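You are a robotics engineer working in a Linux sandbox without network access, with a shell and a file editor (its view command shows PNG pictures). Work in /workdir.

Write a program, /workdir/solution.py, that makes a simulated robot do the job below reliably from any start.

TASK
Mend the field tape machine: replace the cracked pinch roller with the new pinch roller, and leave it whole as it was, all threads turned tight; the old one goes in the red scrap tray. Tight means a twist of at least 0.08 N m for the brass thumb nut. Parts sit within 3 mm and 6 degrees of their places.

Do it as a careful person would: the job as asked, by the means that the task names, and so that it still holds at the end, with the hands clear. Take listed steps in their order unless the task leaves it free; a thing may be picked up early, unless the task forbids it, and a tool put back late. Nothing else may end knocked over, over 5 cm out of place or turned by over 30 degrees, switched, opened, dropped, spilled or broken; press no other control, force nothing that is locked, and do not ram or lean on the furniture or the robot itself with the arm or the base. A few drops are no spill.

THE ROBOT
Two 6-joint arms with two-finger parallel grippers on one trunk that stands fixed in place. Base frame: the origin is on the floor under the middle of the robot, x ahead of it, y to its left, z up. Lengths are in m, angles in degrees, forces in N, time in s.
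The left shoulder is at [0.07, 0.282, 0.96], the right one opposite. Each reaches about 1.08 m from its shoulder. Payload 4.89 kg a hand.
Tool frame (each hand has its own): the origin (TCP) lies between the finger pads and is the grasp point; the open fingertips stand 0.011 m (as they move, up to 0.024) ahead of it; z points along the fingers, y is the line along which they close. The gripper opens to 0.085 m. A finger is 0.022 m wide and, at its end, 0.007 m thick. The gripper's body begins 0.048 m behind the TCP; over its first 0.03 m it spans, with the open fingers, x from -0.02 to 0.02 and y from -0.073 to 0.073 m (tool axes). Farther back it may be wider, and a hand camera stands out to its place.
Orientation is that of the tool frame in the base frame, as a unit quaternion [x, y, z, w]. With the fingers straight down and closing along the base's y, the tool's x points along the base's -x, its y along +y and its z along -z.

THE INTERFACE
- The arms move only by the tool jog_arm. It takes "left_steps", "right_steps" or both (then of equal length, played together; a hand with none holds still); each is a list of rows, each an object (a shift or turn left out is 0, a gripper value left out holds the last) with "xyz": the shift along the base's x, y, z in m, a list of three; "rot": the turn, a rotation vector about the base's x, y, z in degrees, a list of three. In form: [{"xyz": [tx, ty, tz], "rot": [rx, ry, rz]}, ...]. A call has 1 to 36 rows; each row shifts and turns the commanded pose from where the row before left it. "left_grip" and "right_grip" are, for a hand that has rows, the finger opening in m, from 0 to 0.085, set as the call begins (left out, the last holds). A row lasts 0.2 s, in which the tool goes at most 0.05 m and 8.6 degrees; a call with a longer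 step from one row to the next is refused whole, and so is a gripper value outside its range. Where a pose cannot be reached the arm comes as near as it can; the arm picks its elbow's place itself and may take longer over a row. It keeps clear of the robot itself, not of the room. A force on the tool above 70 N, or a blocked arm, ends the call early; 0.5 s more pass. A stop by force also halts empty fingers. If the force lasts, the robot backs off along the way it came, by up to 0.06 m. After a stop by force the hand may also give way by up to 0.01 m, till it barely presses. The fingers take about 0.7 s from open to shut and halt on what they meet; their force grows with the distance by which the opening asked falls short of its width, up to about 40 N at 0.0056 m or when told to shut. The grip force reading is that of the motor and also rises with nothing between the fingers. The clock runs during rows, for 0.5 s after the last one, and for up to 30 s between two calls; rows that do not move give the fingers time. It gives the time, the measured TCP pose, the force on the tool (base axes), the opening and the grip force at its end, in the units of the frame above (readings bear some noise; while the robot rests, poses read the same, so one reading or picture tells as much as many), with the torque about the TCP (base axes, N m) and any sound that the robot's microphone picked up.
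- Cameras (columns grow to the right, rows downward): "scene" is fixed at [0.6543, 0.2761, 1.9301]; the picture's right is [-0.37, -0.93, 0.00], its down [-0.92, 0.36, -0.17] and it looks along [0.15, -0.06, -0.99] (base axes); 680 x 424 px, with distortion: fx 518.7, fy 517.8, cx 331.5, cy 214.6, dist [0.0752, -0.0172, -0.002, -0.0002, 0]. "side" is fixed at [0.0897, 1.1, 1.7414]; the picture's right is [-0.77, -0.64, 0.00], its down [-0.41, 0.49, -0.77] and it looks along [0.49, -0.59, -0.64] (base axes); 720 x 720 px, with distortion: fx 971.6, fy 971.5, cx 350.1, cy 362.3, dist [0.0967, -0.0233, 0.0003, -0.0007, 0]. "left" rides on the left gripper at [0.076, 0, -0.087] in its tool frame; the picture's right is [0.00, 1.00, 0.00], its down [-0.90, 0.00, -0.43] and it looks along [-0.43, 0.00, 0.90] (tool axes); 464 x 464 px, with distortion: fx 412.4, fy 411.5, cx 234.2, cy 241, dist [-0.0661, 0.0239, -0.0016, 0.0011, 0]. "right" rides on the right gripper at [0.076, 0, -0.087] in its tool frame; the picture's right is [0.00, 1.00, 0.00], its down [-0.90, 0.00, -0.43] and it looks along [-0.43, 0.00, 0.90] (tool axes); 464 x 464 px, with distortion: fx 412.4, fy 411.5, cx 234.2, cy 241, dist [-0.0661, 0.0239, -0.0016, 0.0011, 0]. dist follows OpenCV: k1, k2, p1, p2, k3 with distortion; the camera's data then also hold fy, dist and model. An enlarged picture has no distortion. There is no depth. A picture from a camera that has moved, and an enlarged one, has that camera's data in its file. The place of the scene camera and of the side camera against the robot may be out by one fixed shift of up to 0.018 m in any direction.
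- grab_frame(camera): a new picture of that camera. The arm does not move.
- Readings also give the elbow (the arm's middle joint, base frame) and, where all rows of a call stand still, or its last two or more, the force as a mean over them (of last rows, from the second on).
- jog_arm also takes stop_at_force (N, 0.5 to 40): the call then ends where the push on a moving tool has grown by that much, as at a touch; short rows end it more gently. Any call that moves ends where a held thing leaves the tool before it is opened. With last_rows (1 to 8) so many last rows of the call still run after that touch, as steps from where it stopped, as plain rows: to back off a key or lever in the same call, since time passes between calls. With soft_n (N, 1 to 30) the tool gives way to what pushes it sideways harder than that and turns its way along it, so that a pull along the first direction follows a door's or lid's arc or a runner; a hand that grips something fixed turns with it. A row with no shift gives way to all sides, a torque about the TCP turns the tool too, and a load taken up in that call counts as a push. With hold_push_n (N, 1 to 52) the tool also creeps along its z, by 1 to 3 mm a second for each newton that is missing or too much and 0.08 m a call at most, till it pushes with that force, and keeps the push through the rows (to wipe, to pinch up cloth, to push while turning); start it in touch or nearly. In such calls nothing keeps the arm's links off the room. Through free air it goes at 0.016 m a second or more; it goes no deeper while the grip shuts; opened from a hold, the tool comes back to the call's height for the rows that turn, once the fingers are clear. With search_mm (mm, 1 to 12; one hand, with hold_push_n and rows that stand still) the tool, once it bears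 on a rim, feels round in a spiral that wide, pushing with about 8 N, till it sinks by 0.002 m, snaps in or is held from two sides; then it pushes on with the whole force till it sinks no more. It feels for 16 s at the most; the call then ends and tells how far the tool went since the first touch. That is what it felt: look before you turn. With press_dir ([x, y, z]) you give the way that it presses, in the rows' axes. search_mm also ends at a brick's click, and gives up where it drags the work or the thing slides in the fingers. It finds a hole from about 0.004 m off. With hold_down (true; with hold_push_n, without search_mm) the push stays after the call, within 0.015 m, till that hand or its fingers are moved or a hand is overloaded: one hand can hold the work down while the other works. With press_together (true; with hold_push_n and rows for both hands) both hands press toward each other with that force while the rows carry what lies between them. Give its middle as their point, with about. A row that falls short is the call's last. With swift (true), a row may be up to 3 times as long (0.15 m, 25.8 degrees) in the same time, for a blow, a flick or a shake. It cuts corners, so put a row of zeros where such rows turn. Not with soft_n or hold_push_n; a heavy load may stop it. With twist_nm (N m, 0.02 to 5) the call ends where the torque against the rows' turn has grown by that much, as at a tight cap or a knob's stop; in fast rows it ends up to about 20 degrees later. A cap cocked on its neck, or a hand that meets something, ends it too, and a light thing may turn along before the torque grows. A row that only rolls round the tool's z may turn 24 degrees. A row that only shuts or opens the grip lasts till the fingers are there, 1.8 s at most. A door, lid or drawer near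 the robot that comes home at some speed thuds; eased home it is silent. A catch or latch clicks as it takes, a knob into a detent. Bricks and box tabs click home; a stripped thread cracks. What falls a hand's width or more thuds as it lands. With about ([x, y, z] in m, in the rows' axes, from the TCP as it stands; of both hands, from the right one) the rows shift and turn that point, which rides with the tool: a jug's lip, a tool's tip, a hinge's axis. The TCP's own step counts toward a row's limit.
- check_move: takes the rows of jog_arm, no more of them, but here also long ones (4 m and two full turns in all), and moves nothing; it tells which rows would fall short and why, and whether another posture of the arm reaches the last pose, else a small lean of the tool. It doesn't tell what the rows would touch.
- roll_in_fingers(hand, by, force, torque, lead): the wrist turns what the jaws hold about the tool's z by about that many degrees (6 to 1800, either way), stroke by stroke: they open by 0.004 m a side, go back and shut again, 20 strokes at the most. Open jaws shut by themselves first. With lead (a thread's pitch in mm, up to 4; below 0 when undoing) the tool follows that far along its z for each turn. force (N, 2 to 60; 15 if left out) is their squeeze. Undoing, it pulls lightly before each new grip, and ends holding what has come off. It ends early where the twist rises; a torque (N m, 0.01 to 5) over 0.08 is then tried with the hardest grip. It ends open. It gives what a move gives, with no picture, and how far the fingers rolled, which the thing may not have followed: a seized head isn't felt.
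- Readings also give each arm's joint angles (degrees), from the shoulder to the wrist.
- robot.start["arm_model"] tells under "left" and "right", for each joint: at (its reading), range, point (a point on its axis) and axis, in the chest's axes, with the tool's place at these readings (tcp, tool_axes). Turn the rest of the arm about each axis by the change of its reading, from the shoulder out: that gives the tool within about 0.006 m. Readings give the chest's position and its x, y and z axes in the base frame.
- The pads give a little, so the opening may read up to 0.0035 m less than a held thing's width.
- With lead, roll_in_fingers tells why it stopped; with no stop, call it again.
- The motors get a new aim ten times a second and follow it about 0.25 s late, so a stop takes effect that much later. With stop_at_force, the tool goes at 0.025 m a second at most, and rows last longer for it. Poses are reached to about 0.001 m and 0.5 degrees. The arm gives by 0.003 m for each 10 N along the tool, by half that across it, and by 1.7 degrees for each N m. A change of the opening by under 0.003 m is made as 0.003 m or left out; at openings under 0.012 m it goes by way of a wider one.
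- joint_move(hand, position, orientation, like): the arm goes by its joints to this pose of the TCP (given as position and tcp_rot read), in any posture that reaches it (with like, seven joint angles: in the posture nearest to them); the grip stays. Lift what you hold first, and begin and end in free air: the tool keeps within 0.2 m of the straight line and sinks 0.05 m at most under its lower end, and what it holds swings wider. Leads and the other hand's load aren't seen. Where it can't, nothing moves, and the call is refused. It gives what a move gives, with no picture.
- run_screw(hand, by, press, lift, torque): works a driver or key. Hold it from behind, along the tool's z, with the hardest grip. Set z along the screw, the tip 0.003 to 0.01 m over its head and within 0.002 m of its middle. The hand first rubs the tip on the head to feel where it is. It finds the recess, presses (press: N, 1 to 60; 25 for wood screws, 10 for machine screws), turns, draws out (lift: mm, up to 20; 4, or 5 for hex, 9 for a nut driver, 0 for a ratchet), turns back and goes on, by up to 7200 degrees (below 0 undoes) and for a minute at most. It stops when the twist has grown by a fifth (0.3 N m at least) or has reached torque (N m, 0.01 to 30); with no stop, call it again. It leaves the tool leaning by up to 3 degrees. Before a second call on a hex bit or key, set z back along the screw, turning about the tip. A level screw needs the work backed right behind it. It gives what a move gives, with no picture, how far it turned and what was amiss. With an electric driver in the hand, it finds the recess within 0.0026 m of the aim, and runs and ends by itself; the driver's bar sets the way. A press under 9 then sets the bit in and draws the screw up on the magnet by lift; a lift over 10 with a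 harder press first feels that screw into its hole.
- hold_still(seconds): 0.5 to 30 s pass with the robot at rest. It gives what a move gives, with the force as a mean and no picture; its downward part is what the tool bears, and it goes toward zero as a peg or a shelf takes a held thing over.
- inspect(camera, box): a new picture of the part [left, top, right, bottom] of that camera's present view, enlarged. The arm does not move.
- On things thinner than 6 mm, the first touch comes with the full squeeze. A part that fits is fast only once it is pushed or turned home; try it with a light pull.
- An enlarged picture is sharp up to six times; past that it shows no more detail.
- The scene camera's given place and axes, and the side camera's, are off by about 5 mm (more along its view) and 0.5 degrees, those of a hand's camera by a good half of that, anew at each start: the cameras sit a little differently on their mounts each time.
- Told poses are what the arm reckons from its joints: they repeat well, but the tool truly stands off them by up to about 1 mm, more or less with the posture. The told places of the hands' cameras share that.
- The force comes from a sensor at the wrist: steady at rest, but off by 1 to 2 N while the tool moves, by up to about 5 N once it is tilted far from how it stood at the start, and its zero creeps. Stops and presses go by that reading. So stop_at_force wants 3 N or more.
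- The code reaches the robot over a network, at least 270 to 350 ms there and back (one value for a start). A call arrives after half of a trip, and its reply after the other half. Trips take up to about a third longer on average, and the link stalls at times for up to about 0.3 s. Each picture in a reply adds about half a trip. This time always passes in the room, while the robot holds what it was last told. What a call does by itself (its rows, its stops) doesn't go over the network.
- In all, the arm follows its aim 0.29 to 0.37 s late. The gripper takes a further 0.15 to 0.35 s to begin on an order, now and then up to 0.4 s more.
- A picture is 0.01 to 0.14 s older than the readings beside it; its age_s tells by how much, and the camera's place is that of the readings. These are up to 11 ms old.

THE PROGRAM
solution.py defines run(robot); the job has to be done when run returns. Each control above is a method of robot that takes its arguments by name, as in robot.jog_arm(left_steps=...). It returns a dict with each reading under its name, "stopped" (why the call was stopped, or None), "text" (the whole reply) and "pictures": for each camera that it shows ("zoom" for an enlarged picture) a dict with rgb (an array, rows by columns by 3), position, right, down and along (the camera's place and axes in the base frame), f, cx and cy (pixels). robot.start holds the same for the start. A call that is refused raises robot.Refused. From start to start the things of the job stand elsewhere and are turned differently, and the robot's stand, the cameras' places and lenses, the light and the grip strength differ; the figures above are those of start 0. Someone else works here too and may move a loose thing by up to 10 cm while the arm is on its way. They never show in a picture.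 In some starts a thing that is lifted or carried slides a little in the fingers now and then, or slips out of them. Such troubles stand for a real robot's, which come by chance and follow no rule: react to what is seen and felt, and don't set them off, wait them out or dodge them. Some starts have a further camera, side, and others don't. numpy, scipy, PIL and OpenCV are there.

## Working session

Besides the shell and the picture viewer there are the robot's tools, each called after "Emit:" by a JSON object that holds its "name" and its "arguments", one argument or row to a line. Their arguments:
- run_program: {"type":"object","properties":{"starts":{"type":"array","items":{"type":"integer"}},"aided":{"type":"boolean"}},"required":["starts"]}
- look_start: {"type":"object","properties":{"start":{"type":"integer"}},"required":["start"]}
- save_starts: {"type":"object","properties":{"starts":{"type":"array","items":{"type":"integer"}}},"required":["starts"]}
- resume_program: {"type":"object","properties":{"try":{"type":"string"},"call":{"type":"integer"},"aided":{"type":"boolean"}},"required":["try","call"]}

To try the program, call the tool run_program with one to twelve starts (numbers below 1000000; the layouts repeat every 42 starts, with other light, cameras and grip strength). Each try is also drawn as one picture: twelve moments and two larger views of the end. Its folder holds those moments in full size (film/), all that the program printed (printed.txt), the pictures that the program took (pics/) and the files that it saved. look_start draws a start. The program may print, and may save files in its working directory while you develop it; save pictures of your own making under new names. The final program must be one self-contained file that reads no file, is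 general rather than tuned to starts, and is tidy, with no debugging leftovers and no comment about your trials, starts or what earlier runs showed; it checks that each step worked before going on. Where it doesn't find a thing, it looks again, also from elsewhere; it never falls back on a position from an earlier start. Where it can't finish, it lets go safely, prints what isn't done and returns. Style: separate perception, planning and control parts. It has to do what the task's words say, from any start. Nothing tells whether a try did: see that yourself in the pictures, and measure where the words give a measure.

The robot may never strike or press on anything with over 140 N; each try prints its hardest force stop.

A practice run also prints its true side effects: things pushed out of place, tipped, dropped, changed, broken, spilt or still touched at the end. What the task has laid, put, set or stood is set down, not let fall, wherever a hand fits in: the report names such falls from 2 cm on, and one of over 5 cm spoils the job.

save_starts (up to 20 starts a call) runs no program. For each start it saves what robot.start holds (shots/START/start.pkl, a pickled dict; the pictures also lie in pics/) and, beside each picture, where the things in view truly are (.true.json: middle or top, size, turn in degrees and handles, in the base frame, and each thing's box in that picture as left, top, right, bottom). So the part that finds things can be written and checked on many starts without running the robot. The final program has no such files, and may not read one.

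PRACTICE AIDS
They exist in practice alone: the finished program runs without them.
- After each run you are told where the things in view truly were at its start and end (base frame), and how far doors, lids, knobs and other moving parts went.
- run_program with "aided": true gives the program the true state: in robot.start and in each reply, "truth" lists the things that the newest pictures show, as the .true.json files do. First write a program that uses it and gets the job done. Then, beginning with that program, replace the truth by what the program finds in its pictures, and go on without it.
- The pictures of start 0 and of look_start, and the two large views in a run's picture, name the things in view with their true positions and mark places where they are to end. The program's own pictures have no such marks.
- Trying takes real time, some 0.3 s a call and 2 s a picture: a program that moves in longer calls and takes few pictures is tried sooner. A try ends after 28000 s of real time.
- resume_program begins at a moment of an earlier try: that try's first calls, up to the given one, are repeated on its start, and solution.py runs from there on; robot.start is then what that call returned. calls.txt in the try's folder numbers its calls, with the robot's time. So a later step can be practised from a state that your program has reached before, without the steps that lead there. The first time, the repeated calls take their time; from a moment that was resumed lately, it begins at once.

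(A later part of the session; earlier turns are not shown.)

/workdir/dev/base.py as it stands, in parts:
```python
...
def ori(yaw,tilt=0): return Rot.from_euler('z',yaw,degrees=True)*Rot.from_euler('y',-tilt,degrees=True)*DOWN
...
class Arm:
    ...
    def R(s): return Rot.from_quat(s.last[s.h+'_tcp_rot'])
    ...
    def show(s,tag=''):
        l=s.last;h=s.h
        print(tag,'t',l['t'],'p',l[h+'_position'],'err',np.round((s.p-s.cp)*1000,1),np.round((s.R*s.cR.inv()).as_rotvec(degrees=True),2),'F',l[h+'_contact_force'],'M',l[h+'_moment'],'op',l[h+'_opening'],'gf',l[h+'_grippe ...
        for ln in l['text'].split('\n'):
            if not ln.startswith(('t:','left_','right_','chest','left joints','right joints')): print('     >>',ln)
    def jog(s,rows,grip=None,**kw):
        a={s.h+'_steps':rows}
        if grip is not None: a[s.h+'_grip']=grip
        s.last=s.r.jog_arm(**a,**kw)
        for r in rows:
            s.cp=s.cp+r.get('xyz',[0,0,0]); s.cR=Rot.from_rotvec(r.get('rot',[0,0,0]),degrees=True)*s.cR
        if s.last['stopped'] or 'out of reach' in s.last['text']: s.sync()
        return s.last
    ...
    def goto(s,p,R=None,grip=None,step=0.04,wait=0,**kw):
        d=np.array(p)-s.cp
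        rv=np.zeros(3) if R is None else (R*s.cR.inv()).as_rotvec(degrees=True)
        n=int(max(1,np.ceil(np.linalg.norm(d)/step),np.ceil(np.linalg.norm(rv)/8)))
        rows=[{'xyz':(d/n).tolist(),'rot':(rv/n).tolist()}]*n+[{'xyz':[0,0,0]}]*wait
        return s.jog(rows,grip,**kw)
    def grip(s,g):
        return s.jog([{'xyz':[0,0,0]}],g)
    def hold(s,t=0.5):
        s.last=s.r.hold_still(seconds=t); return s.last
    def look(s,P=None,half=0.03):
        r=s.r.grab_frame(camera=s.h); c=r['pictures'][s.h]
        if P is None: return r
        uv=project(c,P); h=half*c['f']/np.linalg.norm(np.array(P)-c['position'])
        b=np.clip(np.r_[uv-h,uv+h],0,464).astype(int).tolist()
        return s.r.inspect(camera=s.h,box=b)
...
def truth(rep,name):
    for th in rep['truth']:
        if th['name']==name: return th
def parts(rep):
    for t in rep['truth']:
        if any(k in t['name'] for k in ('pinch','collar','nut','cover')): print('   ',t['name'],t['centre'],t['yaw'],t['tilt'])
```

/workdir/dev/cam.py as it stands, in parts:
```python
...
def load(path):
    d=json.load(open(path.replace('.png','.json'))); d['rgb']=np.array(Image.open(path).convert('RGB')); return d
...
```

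```bash
cd /workdir; d=$(ls -d runs/* | tail -1); cat $d/printed.txt | grep -v '>> stopped in' | sed "s/'size.*'yaw'//" | cut -c1-165; grep -n roll_in $d/calls.txt | tail -4; tail -1 $d/calls.txt
```

```text
above 0.001 0 t 453.1 p [0.8092, 0.169, 0.901] err [-0.1 -0.3  0. ] [ 0.11  0.11 -0.23] F [0.0, 0.2, -0.1] M [-0.05, -0.05, 0.01] op 0.0249 gf 39.5 stop None
down t 455.3 p [0.8091, 0.169, 0.8939] err [0. 0. 0.] [0. 0. 0.] F [-0.1, 0.0, 0.2] M [-0.01, 0.01, 0.01] op 0.0249 gf 40.0 stop stopped in row 7 (left hand): the fo
       {'name': 'new pinch roller', 'centre': [0.809, 0.169, 0.874], : -19.0, 'tilt': 0, 'foot_top_z': [0.867, 0.881]}
above 0.002 0 t 458.9 p [0.8106, 0.1698, 0.9009] err [ 0.3  0.5 -0.1] [-0.46  0.23  0.34] F [0.2, 0.5, -0.5] M [-0.09, -0.01, 0.0] op 0.0249 gf 39.6 stop None
down t 461.0 p [0.8106, 0.1698, 0.8951] err [0. 0. 0.] [0. 0. 0.] F [0.6, 0.1, -0.3] M [-0.04, 0.02, 0.0] op 0.0249 gf 39.9 stop stopped in row 6 (left hand): the fo
       {'name': 'new pinch roller', 'centre': [0.811, 0.169, 0.875], : -18.0, 'tilt': 0, 'foot_top_z': [0.868, 0.882]}
above 0.003 0 t 464.7 p [0.8115, 0.1694, 0.901] err [0.2 0.1 0. ] [-0.11 -0.34 -0.23] F [0.0, -0.2, -0.6] M [0.03, -0.03, -0.01] op 0.0249 gf 39.8 stop None
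down t 466.7 p [0.8114, 0.1694, 0.8952] err [0. 0. 0.] [0. 0. 0.] F [0.3, 0.1, 0.8] M [-0.03, 0.02, 0.0] op 0.0249 gf 39.9 stop stopped in row 6 (left hand): the for
       {'name': 'new pinch roller', 'centre': [0.812, 0.169, 0.875], : -19.0, 'tilt': 0, 'foot_top_z': [0.868, 0.882]}
above 0 0.001 t 470.4 p [0.8083, 0.1695, 0.901] err [ 0.  -0.8  0. ] [ 0.11  0.11 -0.23] F [0.4, -0.2, -0.9] M [0.02, 0.04, -0.01] op 0.0249 gf 39.9 stop None
down t 472.7 p [0.8074, 0.1695, 0.8877] err [-0.9 -0.8 -0.3] [ 0.11  0.11 -0.23] F [0.5, 0.3, 0.3] M [-0.05, 0.05, 0.0] op 0.0249 gf 40.3 stop None
       {'name': 'new pinch roller', 'centre': [0.808, 0.17, 0.868], : -19.0, 'tilt': 0, 'foot_top_z': [0.86, 0.875]}
above 0 0.002 t 476.8 p [0.8081, 0.1704, 0.9009] err [-0.2 -0.9 -0.1] [ 0.11  0.11 -0.23] F [0.4, 0.1, -0.7] M [-0.03, 0.02, -0.02] op 0.0249 gf 40.0 stop None
down t 478.9 p [0.8082, 0.1704, 0.8942] err [0. 0. 0.] [0. 0. 0.] F [-0.2, 0.2, 0.4] M [-0.11, -0.04, 0.0] op 0.0249 gf 39.7 stop stopped in row 6 (left hand): the f
       {'name': 'new pinch roller', 'centre': [0.808, 0.17, 0.874], : -19.0, 'tilt': 0, 'foot_top_z': [0.867, 0.881]}
above -0.0015 0 t 482.6 p [0.8067, 0.1696, 0.9009] err [-0.1  0.3 -0.1] [0.11 0.11 0.34] F [0.4, -0.2, -0.7] M [0.03, 0.04, -0.02] op 0.0249 gf 39.9 stop None
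down t 484.6 p [0.8068, 0.1698, 0.894] err [0. 0. 0.] [0. 0. 0.] F [1.2, -0.1, 0.8] M [-0.05, 0.01, 0.01] op 0.0249 gf 40.0 stop stopped in row 6 (left hand): the fo
       {'name': 'new pinch roller', 'centre': [0.807, 0.169, 0.874], : -18.0, 'tilt': 0, 'foot_top_z': [0.867, 0.881]}
above 0 0 t 488.2 p [0.808, 0.1693, 0.9007] err [-0.3  0.  -0.3] [ 0.11  0.11 -0.23] F [0.0, -0.4, -0.6] M [0.06, -0.04, -0.01] op 0.0249 gf 39.4 stop None
down t 490.6 p [0.808, 0.1692, 0.888] err [-0.3 -0.1  0. ] [ 0.11  0.11 -0.23] F [0.4, 0.2, -0.1] M [-0.02, 0.01, 0.02] op 0.0249 gf 39.3 stop None
       {'name': 'new pinch roller', 'centre': [0.808, 0.169, 0.868], : -19.0, 'tilt': 0, 'foot_top_z': [0.861, 0.875]}
seat t 495.1 p [0.8082, 0.1693, 0.8644] err [0. 0. 0.] [0. 0. 0.] F [-0.1, 0.1, 0.9] M [-0.02, -0.02, 0.0] op 0.0249 gf 39.9 stop stopped in row 16 (left hand): the 
    new pinch roller [0.808, 0.169, 0.844] -19.0 0
    roller collar [0.799, 0.216, 0.838] -92.0 0
    brass thumb nut [0.8, 0.257, 0.839] -73.0 0
    head cover [0.906, 0.28, 0.866] -180.0 0
    cracked pinch roller [0.79, -0.013, 0.771] -89.0 15
collar t 505.4 p [0.7995, 0.2163, 0.8598] err [ 0.  -0.2 -0.2] [0. 0. 0.] F [0.5, 0.2, 0.3] M [-0.05, 0.03, 0.01] op 0.0209 gf 39.8 stop None
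above 0.0015 0 t 509.3 p [0.8102, 0.1691, 0.9004] err [ 0.4 -0.2 -0.6] [ 0.11 -0.34  0.34] F [0.7, 0.6, -0.3] M [-0.09, 0.07, -0.01] op 0.0209 gf 40.3 stop None
down t 511.5 p [0.8093, 0.1691, 0.8928] err [0. 0. 0.] [0. 0. 0.] F [-0.6, 0.3, -0.2] M [-0.05, 0.0, 0.01] op 0.0209 gf 39.9 stop stopped in row 7 (left hand): the f
       {'name': 'roller collar', 'centre': [0.809, 0.169, 0.871], : -91.0, 'tilt': 0, 'foot_top_z': [0.867, 0.875]}
above 0 0.0015 t 515.4 p [0.809, 0.1706, 0.9007] err [ 0.7 -0.2 -0.3] [ 0.11 -0.34 -0.11] F [0.7, 0.4, -0.9] M [-0.05, 0.05, -0.03] op 0.0209 gf 39.9 stop None
down t 517.7 p [0.8087, 0.1702, 0.8926] err [0. 0. 0.] [0. 0. 0.] F [0.1, -0.3, 0.3] M [-0.07, 0.02, -0.01] op 0.0209 gf 39.5 stop stopped in row 7 (left hand): the 
       {'name': 'roller collar', 'centre': [0.808, 0.17, 0.871], : -92.0, 'tilt': 0, 'foot_top_z': [0.867, 0.875]}
above 0 0 t 521.5 p [0.8087, 0.1703, 0.9012] err [0.4 1.  0.2] [-0.23  0.34 -0.11] F [0.6, 0.4, -0.8] M [-0.06, 0.05, -0.01] op 0.0209 gf 40.2 stop None
down t 523.9 p [0.8085, 0.17, 0.8882] err [0.2 0.7 0.2] [-0.23  0.34 -0.11] F [0.3, -0.3, 0.1] M [-0.1, -0.01, 0.0] op 0.0209 gf 39.6 stop None
       {'name': 'roller collar', 'centre': [0.808, 0.17, 0.866], : -92.0, 'tilt': 1, 'foot_top_z': [0.862, 0.871]}
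seat t 527.0 p [0.8086, 0.1696, 0.8769] err [0. 0. 0.] [0. 0. 0.] F [0.3, 0.2, 0.8] M [-0.04, 0.05, 0.0] op 0.0209 gf 40.0 stop stopped in row 9 (left hand): the for
    new pinch roller [0.808, 0.169, 0.844] -19.0 0
    roller collar [0.808, 0.17, 0.855] -92.0 0
    brass thumb nut [0.8, 0.257, 0.839] -73.0 0
    head cover [0.906, 0.28, 0.866] -180.0 0
    cracked pinch roller [0.79, -0.013, 0.771] -89.0 15
nut t 537.3 p [0.7998, 0.2578, 0.8597] err [ 0.   0.6 -0.3] [0. 0. 0.] F [0.5, 0.8, 0.1] M [-0.1, 0.05, 0.0] op 0.018 gf 39.8 stop None
above t 541.4 p [0.8084, 0.1699, 0.9004] err [ 0.1  0.6 -0.6] [ 0.23  0.23 -0.11] F [0.3, 0.2, -0.3] M [-0.03, 0.01, -0.02] op 0.018 gf 39.7 stop None
down t 545.5 p [0.8083, 0.1694, 0.8911] err [0. 0. 0.] [0. 0. 0.] F [0.2, 0.2, -0.6] M [-0.09, 0.03, 0.0] op 0.018 gf 40.2 stop stopped in row 11 (left hand): the fo
    new pinch roller [0.808, 0.169, 0.844] -19.0 0
    roller collar [0.808, 0.17, 0.855] -92.0 0
    brass thumb nut [0.808, 0.169, 0.87] -72.0 0
    head cover [0.905, 0.28, 0.866] -180.0 0
    cracked pinch roller [0.79, -0.013, 0.771] -89.0 15
 t 547.9 p [0.8083, 0.1694, 0.8911] err [0. 0. 0.] [0. 0. 0.] F [0.3, 0.3, -0.4] M [-0.07, 0.02, 0.01] op 0.018 gf 39.7 stop None
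roll t 577.2 p [0.8083, 0.1692, 0.8904] err [0. 0. 0.] [0. 0. 0.] F [-0.1, 0.4, -0.1] M [-0.05, -0.03, 0.0] op 0.0279 gf 0.1 stop None
     >> fingers rolled: 360.0
     >> strokes: 4
    {'name': 'brass thumb nut', 'centre': [0.808, 0.169, 0.869], : -73.0, 'tilt': 0, 'foot_top_z': [0.864, 0.874]}
roll t 607.4 p [0.8074, 0.1691, 0.8896] err [0. 0. 0.] [0. 0. 0.] F [0.7, 0.3, -0.2] M [-0.03, 0.06, 0.0] op 0.0279 gf 0.0 stop None
     >> fingers rolled: 360.0
     >> strokes: 4
    {'name': 'brass thumb nut', 'centre': [0.808, 0.169, 0.868], : -72.0, 'tilt': 0, 'foot_top_z': [0.863, 0.873]}
roll t 674.0 p [0.809, 0.1701, 0.8876] err [0. 0. 0.] [0. 0. 0.] F [0.3, 0.2, -0.4] M [-0.03, 0.01, -0.02] op 0.0279 gf 0.0 stop None
     >> fingers rolled: 1060.0
     >> strokes: 7
    {'name': 'brass thumb nut', 'centre': [0.808, 0.169, 0.865], : -53.0, 'tilt': 0, 'foot_top_z': [0.86, 0.87]}
roll t 721.6 p [0.8074, 0.169, 0.887] err [0. 0. 0.] [0. 0. 0.] F [0.6, 0.2, -0.3] M [0.0, 0.06, -0.01] op 0.0279 gf 0.1 stop the twist at the wrist rose to the torq
     >> fingers rolled: 367.0
     >> strokes: 5
     >> stopped: the twist at the wrist rose to the torque asked for
    {'name': 'brass thumb nut', 'centre': [0.808, 0.169, 0.864], : -68.0, 'tilt': 0, 'foot_top_z': [0.859, 0.869]}
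205:205 577.2 s roll_in_fingers
207:207 607.4 s roll_in_fingers
209:209 674.0 s roll_in_fingers
211:211 721.6 s roll_in_fingers
214 722.9 s inspect
```

```bash
cd /workdir; cat > dev/e8.py <<'EOF'
def run(robot):
    L=Arm(robot,'left')
    S=np.array([0.808,0.169,0.869]); C=np.array([0.811,0.205,0])
    L.show(); print(L.last['left_tcp_rot'],L.last['left_joint angles'])
    L.goto([0.808,0.1693,0.8855],ori(20),wait=3); L.hold(); L.show('free')
    L.grip(0); L.hold(); L.show('grip')
    for i in range(22):
        L.jog([{'rot':[0,0,-1.0 if i<10 else -3]},{},{},{}]); L.show('turn %d'%i)
        if i%3==0: print('       ',truth(robot.grab_frame(camera='left'),'brass thumb nut')['yaw'])
    L.grip(0.029); L.show()
    L.goto([0.808,0.1693,0.93],ori(0))
    L.goto([0.84,0.22,0.94],ori(0,15),grip=0.065)
    L.goto([0.8955,0.28,0.94],ori(0,15),wait=1)
    L.goto([0.9055,0.28,0.892],wait=3,step=0.01); L.grip(0); L.show('cover')
    L.goto([0.9055,0.28,0.927],step=0.01)
    L.goto([0.811,0.205,0.927],ori(90,15),wait=3); L.show(); parts(L.look())
    L.goto([0.811,0.205,0.872],step=0.002,stop_at_force=4); L.show('touch'); parts(L.look())
    for i in range(12):
        L.jog([{'xyz':[0,0,-0.001]},{},{}]); L.show()
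    parts(L.look())
    L.grip(0.065); L.goto(L.p+[0,0,0.06]); parts(L.look())
EOF
cat dev/base.py dev/e8.py > solution.py
```

```text
(no output)
```

Emit:
{"name": "resume_program", "arguments": {
  "try": "011_start0",
  "call": 211,
  "aided": true
}}

```text
start 0: the program ran to its end; ended at 820 s after 61 calls; force stops 0; side effects: none; picture: runs/012_start0/film.png
truly, at the start (base frame, m): new pinch roller middle [0.806, -0.063, 0.768], turned -49.0 degrees; head cover middle [0.811, 0.205, 0.853], turned -90.0 degrees; red scrap tray top [0.865, -0.21, 0.759], turned -90.0 degrees
truly, at the end (base frame, m): new pinch roller middle [0.808, 0.169, 0.844], turned -19.0 degrees; roller collar middle [0.808, 0.17, 0.855], turned -92.0 degrees; brass thumb nut middle [0.808, 0.169, 0.864], turned -73.0 degrees; head cover middle [0.811, 0.205, 0.853], turned -90.0 degrees; cracked pinch roller middle [0.79, -0.013, 0.771], turned -89.0 degrees; red scrap tray top [0.865, -0.21, 0.759], turned -90.0 degrees; field tape machine middle [0.869, 0.205, 0.811], turned -90.0 degrees; cassette middle [1.02, 0.24, 0.761], turned -94.0 degrees; cassette middle [1.02, 0.125, 0.761], turned -86.0 degrees; block battery middle [1.01, 0.028, 0.779], turned -85.0 degrees; tape eraser erase button middle [1.028, 0.42, 0.83], slid to -0.0 (shut 0.0, open 0.004); spare roller tray middle [0.849, -0.066, 0.761], turned -84.0 degrees; block battery middle [1.055, 0.028, 0.779], turned -86.0 degrees; cassette middle [1.1, 0.24, 0.761], turned -93.0 degrees; cassette middle [1.1, 0.125, 0.761], turned -86.0 degrees; tape eraser middle [1.08, 0.42, 0.791], turned -90.0 degrees
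truly, parts that move: tape eraser erase button slides from 0 (shut) to 4 (open) mm: -0 at the start, -0 to -0 on the way, -0 at the end
the tool got
    new pinch roller [0.808, 0.169, 0.844] -19.0 0
    roller collar [0.808, 0.17, 0.855] -92.0 0
    brass thumb nut [0.808, 0.169, 0.864] -73.0 0
    head cover [0.811, 0.205, 0.854] -90.0 0
    cracked pinch roller [0.79, -0.013, 0.771] -89.0 15
 t 798.0 p [0.8107, 0.2044, 0.8798] err [0.1 0.  0.8] [-0.08 -0.08 -0.01] F [1.0, 0.7, 2.4] M [-0.08, 0.11, 0.0] op 0.0469 gf 39.7 stop None
 t 799.5 p [0.8107, 0.2044, 0.8798] err [0.1 0.  1.8] [-0.08  0.08  0.01] F [0.8, 0.7, 4.7] M [-0.08, 0.16, 0.0] op 0.0469 gf 39.7 stop None
 t 801.0 p [0.8109, 0.2043, 0.8797] err [ 0.3 -0.1  2.7] [-0.08  0.08  0.01] F [0.5, 0.9, 6.6] M [-0.09, 0.18, 0.0] op 0.0469 gf 39.4 stop None
 t 802.6 p [0.811, 0.2043, 0.8797] err [ 0.4 -0.1  3.7] [-0.08  0.08  0.01] F [0.1, 1.1, 8.6] M [-0.08, 0.19, -0.01] op 0.0469 gf 39.6 stop None
 t 804.2 p [0.8111, 0.2043, 0.8797] err [ 0.5 -0.1  4.7] [-0.08  0.08  0.01] F [0.2, 1.0, 8.4] M [-0.06, 0.17, -0.01] op 0.0469 gf 39.9 stop None
 t 805.7 p [0.8109, 0.2043, 0.8797] err [ 0.3 -0.1  5.7] [-0.08 -0.08 -0.01] F [1.3, 0.5, 12.3] M [-0.07, 0.23, -0.01] op 0.0469 gf 39.7 stop None
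 t 807.3 p [0.8111, 0.2043, 0.8797] err [ 0.5 -0.1  6.7] [-0.08 -0.08 -0.01] F [-0.3, 1.4, 12.2] M [-0.07, 0.23, 0.0] op 0.0469 gf 39.3 stop None
 t 808.8 p [0.8112, 0.2045, 0.8795] err [0.6 0.1 7.5] [-0.08 -0.08 -0.01] F [-1.4, 1.9, 16.1] M [-0.06, 0.24, -0.01] op 0.0469 gf 39.4 stop None
 t 810.4 p [0.8113, 0.2045, 0.8795] err [0.7 0.1 8.5] [0. 0. 0.] F [-1.1, 1.8, 16.1] M [-0.05, 0.26, 0.0] op 0.0469 gf 39.6 stop None
 t 812.0 p [0.8111, 0.2045, 0.8794] err [0.5 0.1 9.4] [-0.   -0.16 -0.02] F [0.1, 1.0, 17.4] M [-0.03, 0.23, -0.01] op 0.0469 gf 39.4 stop None
 t 813.5 p [0.8111, 0.2044, 0.8792] err [ 0.5  0.  10.2] [ 0.09 -0.25  0.05] F [-0.1, 1.4, 19.4] M [0.0, 0.2, 0.0] op 0.0469 gf 39.6 stop None
 t 815.1 p [0.811, 0.205, 0.8787] err [ 0.4  0.6 10.7] [ 0.17 -0.15 -0.1 ] F [0.0, 1.7, 19.8] M [0.05, 0.26, -0.02] op 0.0469 gf 39.4 stop None
     >> heard: snap
    new pinch roller [0.808, 0.169, 0.844] -19.0 0
    roller collar [0.808, 0.17, 0.855] -92.0 0
    brass thumb nut [0.808, 0.169, 0.864] -73.0 0
    head cover [0.811, 0.205, 0.853] -90.0 0
    cracked pinch roller [0.79, -0.013, 0.771] -89.0 15
    new pinch roller [0.808, 0.169, 0.844] -19.0 0
    roller collar [0.808, 0.17, 0.855] -92.0 0
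    brass thumb nut [0.808, 0.169, 0.864] -73.0 0
    head cover [0.811, 0.205, 0.853] -90.0 0
    cracked pinch roller [0.79, -0.013, 0.771] -89.0 15
```

```bash
cd /workdir; d=$(ls -d runs/* | tail -1); cat $d/printed.txt | grep -v '>> stopped in' | sed "s/'size.*'yaw'//" | cut -c1-165
```

```text
 t 721.6 p [0.8075, 0.169, 0.887] err [0. 0. 0.] [0. 0. 0.] F [0.6, 0.2, -0.3] M [0.0, 0.06, -0.01] op 0.0279 gf 0.0 stop the twist at the wrist rose to the torque a
     >> fingers rolled: 367.0
     >> strokes: 5
     >> stopped: the twist at the wrist rose to the torque asked for
[0.144, 0.99, 0.009, 0.002] [9.1, 46.0, 0.0, 62.9, 109.1, 91.0, -7.4]
free t 725.4 p [0.8079, 0.1696, 0.8856] err [-0.1  0.3  0.1] [0.   0.   0.04] F [0.4, 0.5, -0.5] M [-0.06, 0.02, 0.0] op 0.0275 gf 0.1 stop None
grip t 728.7 p [0.808, 0.1692, 0.8857] err [ 0.  -0.1  0.2] [-0.11 -0.02  0.04] F [1.1, -2.0, 0.0] M [-0.04, 0.0, -0.01] op 0.0187 gf 39.8 stop None
turn 0 t 730.5 p [0.808, 0.1692, 0.8857] err [ 0.  -0.1  0.2] [0.   0.   0.23] F [0.6, -0.6, -0.4] M [0.06, 0.05, 0.12] op 0.0187 gf 39.6 stop None
        -69.0
turn 1 t 732.8 p [0.808, 0.1692, 0.8857] err [ 0.  -0.1  0.2] [0.   0.   0.53] F [0.1, -0.1, -0.2] M [0.01, -0.04, 0.15] op 0.0187 gf 39.9 stop None
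turn 2 t 734.6 p [0.808, 0.1692, 0.8857] err [ 0.  -0.1  0.2] [ 0.   -0.    0.14] F [0.3, -0.1, -0.5] M [0.01, 0.01, 0.14] op 0.0187 gf 40.3 stop None
turn 3 t 736.4 p [0.808, 0.1692, 0.8857] err [ 0.  -0.1  0.2] [ 0.   -0.    0.44] F [0.2, 0.4, -0.2] M [-0.05, 0.0, 0.11] op 0.0187 gf 39.7 stop None
        -72.0
turn 4 t 738.7 p [0.808, 0.1692, 0.8857] err [ 0.  -0.1  0.2] [ 0.  -0.   0.4] F [0.3, 0.3, -0.1] M [-0.05, 0.01, 0.13] op 0.0187 gf 39.6 stop None
turn 5 t 740.5 p [0.8081, 0.1692, 0.8856] err [ 0.1 -0.1  0.1] [ 0.   -0.    0.25] F [0.2, 0.3, -0.5] M [-0.04, -0.01, 0.12] op 0.0187 gf 39.5 stop None
turn 6 t 742.2 p [0.8081, 0.1692, 0.8856] err [ 0.1 -0.1  0.1] [ 0.   -0.    0.21] F [0.4, 0.3, -0.4] M [-0.03, 0.03, 0.11] op 0.0187 gf 39.3 stop None
        -73.0
turn 7 t 744.5 p [0.8081, 0.1692, 0.8856] err [ 0.1 -0.1  0.1] [ 0.  -0.   0.4] F [0.3, 0.4, -0.4] M [-0.05, 0.0, 0.1] op 0.0187 gf 40.2 stop None
turn 8 t 746.2 p [0.8081, 0.1692, 0.8856] err [ 0.1 -0.1  0.1] [ 0.   -0.    0.25] F [0.5, 0.8, -0.5] M [-0.1, 0.03, 0.09] op 0.0187 gf 40.0 stop None
turn 9 t 748.0 p [0.8081, 0.1692, 0.8856] err [ 0.1 -0.1  0.1] [ 0.   -0.    0.33] F [0.1, 0.7, -0.4] M [-0.09, -0.02, 0.08] op 0.0187 gf 39.7 stop None
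        -73.0
turn 10 t 750.2 p [0.8081, 0.1692, 0.8856] err [ 0.1 -0.1  0.1] [ 0.   -0.    0.22] F [0.1, 0.3, -0.5] M [-0.04, -0.04, 0.03] op 0.0187 gf 39.5 stop None
turn 11 t 752.0 p [0.8082, 0.1693, 0.8856] err [ 0.2 -0.   0.1] [ 0.   -0.    0.13] F [0.2, 0.5, -0.3] M [-0.06, -0.01, -0.02] op 0.0185 gf 39.7 stop None
turn 12 t 753.7 p [0.8082, 0.1693, 0.8856] err [ 0.2 -0.   0.1] [ 0.   -0.    0.26] F [0.4, 0.8, -0.5] M [-0.11, 0.02, 0.05] op 0.0185 gf 40.2 stop None
        -73.0
turn 13 t 756.0 p [0.8082, 0.1693, 0.8856] err [ 0.2 -0.   0.1] [-0.11  0.    0.17] F [0.5, 0.6, -0.3] M [-0.08, 0.03, 0.14] op 0.018 gf 39.3 stop None
turn 14 t 757.8 p [0.8082, 0.1693, 0.8856] err [ 0.2 -0.   0.1] [-0.11  0.01  0.76] F [0.4, 0.4, -0.3] M [-0.07, 0.02, 0.27] op 0.0185 gf 39.4 stop None
turn 15 t 759.5 p [0.8082, 0.1693, 0.8856] err [ 0.2 -0.   0.1] [-0.11  0.01  0.55] F [0.2, 0.6, 0.0] M [-0.09, -0.01, 0.31] op 0.0185 gf 39.4 stop None
        -73.0
turn 16 t 761.8 p [0.8082, 0.1693, 0.8856] err [ 0.2 -0.   0.1] [-0.11  0.01  0.67] F [0.3, 0.4, -0.3] M [-0.04, 0.01, 0.27] op 0.0187 gf 39.3 stop None
turn 17 t 763.5 p [0.8082, 0.1693, 0.8856] err [ 0.2 -0.   0.1] [-0.11  0.01  0.33] F [0.4, 0.5, -0.6] M [-0.1, 0.02, 0.21] op 0.0187 gf 39.2 stop None
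turn 18 t 765.3 p [0.8082, 0.1693, 0.8856] err [ 0.2 -0.   0.1] [-0.11  0.02  0.45] F [0.2, 0.2, -0.4] M [-0.05, -0.01, 0.19] op 0.0187 gf 39.5 stop None
        -73.0
turn 19 t 767.6 p [0.8083, 0.1693, 0.8856] err [ 0.3 -0.   0.1] [-0.11  0.02  0.55] F [0.4, 0.7, -0.3] M [-0.09, 0.01, 0.14] op 0.0187 gf 40.6 stop None
turn 20 t 769.4 p [0.8082, 0.1693, 0.8856] err [ 0.2 -0.   0.1] [-0.11  0.02  0.16] F [-0.2, -0.1, -0.4] M [-0.01, -0.06, 0.1] op 0.0187 gf 39.9 stop None
turn 21 t 771.1 p [0.8083, 0.1693, 0.8855] err [ 0.3 -0.  -0. ] [-0.11  0.03  0.12] F [0.2, 0.6, -0.5] M [-0.08, -0.01, 0.07] op 0.0187 gf 39.8 stop None
        -73.0
 t 773.2 p [0.8083, 0.1693, 0.8856] err [ 0.3 -0.   0.1] [-0.11  0.03  0.12] F [0.2, 0.5, -0.3] M [-0.06, 0.0, -0.01] op 0.0288 gf 0.0 stop None
cover t 783.7 p [0.9052, 0.28, 0.892] err [-0.3  0.  -0. ] [ 0.23 -0.17  0.03] F [0.0, 0.8, -0.4] M [-0.12, -0.04, -0.05] op 0.0469 gf 39.6 stop None
 t 789.4 p [0.8107, 0.2053, 0.9267] err [-0.3  0.3 -0.3] [ 0.29 -0.13 -0.26] F [0.9, 0.7, -0.7] M [-0.09, 0.09, 0.0] op 0.0469 gf 39.9 stop None
    new pinch roller [0.808, 0.169, 0.844] -19.0 0
    roller collar [0.808, 0.17, 0.855] -92.0 0
    brass thumb nut [0.808, 0.169, 0.864] -73.0 0
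    head cover [0.811, 0.205, 0.901] -90.0 0
    cracked pinch roller [0.79, -0.013, 0.771] -89.0 15
touch t 795.9 p [0.8106, 0.2044, 0.88] err [0. 0. 0.] [0. 0. 0.] F [0.8, 0.6, 0.2] M [-0.03, 0.04, 0.0] op 0.0469 gf 39.5 stop stopped in row 26 (left hand): the for
    new pinch roller [0.808, 0.169, 0.844] -19.0 0
    roller collar [0.808, 0.17, 0.855] -92.0 0
    brass thumb nut [0.808, 0.169, 0.864] -73.0 0
    head cover [0.811, 0.205, 0.854] -90.0 0
    cracked pinch roller [0.79, -0.013, 0.771] -89.0 15
 t 798.0 p [0.8107, 0.2044, 0.8798] err [0.1 0.  0.8] [-0.08 -0.08 -0.01] F [1.0, 0.7, 2.4] M [-0.08, 0.11, 0.0] op 0.0469 gf 39.7 stop None
 t 799.5 p [0.8107, 0.2044, 0.8798] err [0.1 0.  1.8] [-0.08  0.08  0.01] F [0.8, 0.7, 4.7] M [-0.08, 0.16, 0.0] op 0.0469 gf 39.7 stop None
 t 801.0 p [0.8109, 0.2043, 0.8797] err [ 0.3 -0.1  2.7] [-0.08  0.08  0.01] F [0.5, 0.9, 6.6] M [-0.09, 0.18, 0.0] op 0.0469 gf 39.4 stop None
 t 802.6 p [0.811, 0.2043, 0.8797] err [ 0.4 -0.1  3.7] [-0.08  0.08  0.01] F [0.1, 1.1, 8.6] M [-0.08, 0.19, -0.01] op 0.0469 gf 39.6 stop None
 t 804.2 p [0.8111, 0.2043, 0.8797] err [ 0.5 -0.1  4.7] [-0.08  0.08  0.01] F [0.2, 1.0, 8.4] M [-0.06, 0.17, -0.01] op 0.0469 gf 39.9 stop None
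 t 805.7 p [0.8109, 0.2043, 0.8797] err [ 0.3 -0.1  5.7] [-0.08 -0.08 -0.01] F [1.3, 0.5, 12.3] M [-0.07, 0.23, -0.01] op 0.0469 gf 39.7 stop None
 t 807.3 p [0.8111, 0.2043, 0.8797] err [ 0.5 -0.1  6.7] [-0.08 -0.08 -0.01] F [-0.3, 1.4, 12.2] M [-0.07, 0.23, 0.0] op 0.0469 gf 39.3 stop None
 t 808.8 p [0.8112, 0.2045, 0.8795] err [0.6 0.1 7.5] [-0.08 -0.08 -0.01] F [-1.4, 1.9, 16.1] M [-0.06, 0.24, -0.01] op 0.0469 gf 39.4 stop None
 t 810.4 p [0.8113, 0.2045, 0.8795] err [0.7 0.1 8.5] [0. 0. 0.] F [-1.1, 1.8, 16.1] M [-0.05, 0.26, 0.0] op 0.0469 gf 39.6 stop None
 t 812.0 p [0.8111, 0.2045, 0.8794] err [0.5 0.1 9.4] [-0.   -0.16 -0.02] F [0.1, 1.0, 17.4] M [-0.03, 0.23, -0.01] op 0.0469 gf 39.4 stop None
 t 813.5 p [0.8111, 0.2044, 0.8792] err [ 0.5  0.  10.2] [ 0.09 -0.25  0.05] F [-0.1, 1.4, 19.4] M [0.0, 0.2, 0.0] op 0.0469 gf 39.6 stop None
 t 815.1 p [0.811, 0.205, 0.8787] err [ 0.4  0.6 10.7] [ 0.17 -0.15 -0.1 ] F [0.0, 1.7, 19.8] M [0.05, 0.26, -0.02] op 0.0469 gf 39.4 stop None
     >> heard: snap
    new pinch roller [0.808, 0.169, 0.844] -19.0 0
    roller collar [0.808, 0.17, 0.855] -92.0 0
    brass thumb nut [0.808, 0.169, 0.864] -73.0 0
    head cover [0.811, 0.205, 0.853] -90.0 0
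    cracked pinch roller [0.79, -0.013, 0.771] -89.0 15
    new pinch roller [0.808, 0.169, 0.844] -19.0 0
    roller collar [0.808, 0.17, 0.855] -92.0 0
    brass thumb nut [0.808, 0.169, 0.864] -73.0 0
    head cover [0.811, 0.205, 0.853] -90.0 0
    cracked pinch roller [0.79, -0.013, 0.771] -89.0 15
```

```bash
cd /workdir; python3 - <<'EOF'
import sys; sys.path.insert(0,'dev')
from cam import *
from scipy.spatial.transform import Rotation as Rot
ims=[]
for i in range(12):
    s=pickle.load(open(f'shots/{i}/start.pkl','rb'))
    o=[]
    for h in ('left','right'):
        c=s['pictures'][h];R=Rot.from_quat(s[h+'_tcp_rot']).inv()
        o.append((np.round(R.apply(np.array(c['position'])-s[h+'_position'])*1000,1),np.round(R.apply(c['along']),3),c['f'],c['cx'],c['cy']))
    print(i,o)
    ims.append(s['pictures']['left']['rgb'][280:])
Image.fromarray(np.vstack([np.hstack(ims[i:i+3]) for i in (0,3,6,9)])).save('pics/t.png')
EOF
```

```text
0 [(array([ 78.1,  -0.9, -86. ]), array([-0.431, -0.   ,  0.902]), 412.4, 234.2, 241.0), (array([ 76.9,  -0.1, -87. ]), array([-0.43 , -0.   ,  0.903]), 412.4, 234.2, 241.0)]
1 [(array([ 77. ,  -0.9, -86.2]), array([-0.431, -0.   ,  0.902]), 412.4, 234.2, 241.0), (array([ 76.9,  -0.2, -87.2]), array([-0.43 , -0.001,  0.903]), 412.4, 234.2, 241.0)]
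2 [(array([ 77.1,  -1.3, -86.6]), array([-0.43 , -0.002,  0.903]), 412.4, 234.2, 241.0), (array([ 76.8,  -0.5, -87. ]), array([-0.43 , -0.001,  0.903]), 412.4, 234.2, 241.0)]
3 [(array([ 74.6,  -0.3, -86.1]), array([-0.43 ,  0.001,  0.903]), 412.4, 234.2, 241.0), (array([ 75.8,  -0.8, -87.3]), array([-0.429,  0.001,  0.903]), 412.4, 234.2, 241.0)]
4 [(array([ 77.5,   1.2, -86. ]), array([-0.432, -0.   ,  0.902]), 412.4, 234.2, 241.0), (array([ 76.5,   0.8, -87.3]), array([-0.432, -0.001,  0.902]), 412.4, 234.2, 241.0)]
5 [(array([ 75. ,   0.8, -86.3]), array([-0.431, -0.001,  0.902]), 412.4, 234.2, 241.0), (array([ 75.4,   0.3, -87.1]), array([-0.43 , -0.002,  0.903]), 412.4, 234.2, 241.0)]
6 [(array([ 76.2,   1.1, -86.3]), array([-0.432, -0.002,  0.902]), 412.4, 234.2, 241.0), (array([ 76. ,   0.2, -87.1]), array([-0.432, -0.001,  0.902]), 412.4, 234.2, 241.0)]
7 [(array([ 77.2,   1.1, -86. ]), array([-0.431,  0.001,  0.902]), 412.4, 234.2, 241.0), (array([ 76.3,   0.8, -87.1]), array([-0.431,  0.   ,  0.903]), 412.4, 234.2, 241.0)]
8 [(array([ 76.6,  -1.2, -86.3]), array([-0.429,  0.   ,  0.903]), 412.4, 234.2, 241.0), (array([ 76.6,  -0.2, -87.1]), array([-0.431, -0.   ,  0.903]), 412.4, 234.2, 241.0)]
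9 [(array([ 75.6,  -0.7, -86.3]), array([-0.431,  0.   ,  0.902]), 412.4, 234.2, 241.0), (array([ 76. ,  -0.7, -87.1]), array([-0.43 ,  0.   ,  0.903]), 412.4, 234.2, 241.0)]
10 [(array([ 77.4,  -1. , -86.1]), array([-0.43 , -0.001,  0.903]), 412.4, 234.2, 241.0), (array([ 77.4,  -0. , -87.1]), array([-0.43 , -0.001,  0.903]), 412.4, 234.2, 241.0)]
11 [(array([ 76.9,   1.6, -85.8]), array([-0.43 , -0.   ,  0.903]), 412.4, 234.2, 241.0), (array([ 76.1,   1.2, -87.3]), array([-0.43 , -0.   ,  0.903]), 412.4, 234.2, 241.0)]
```

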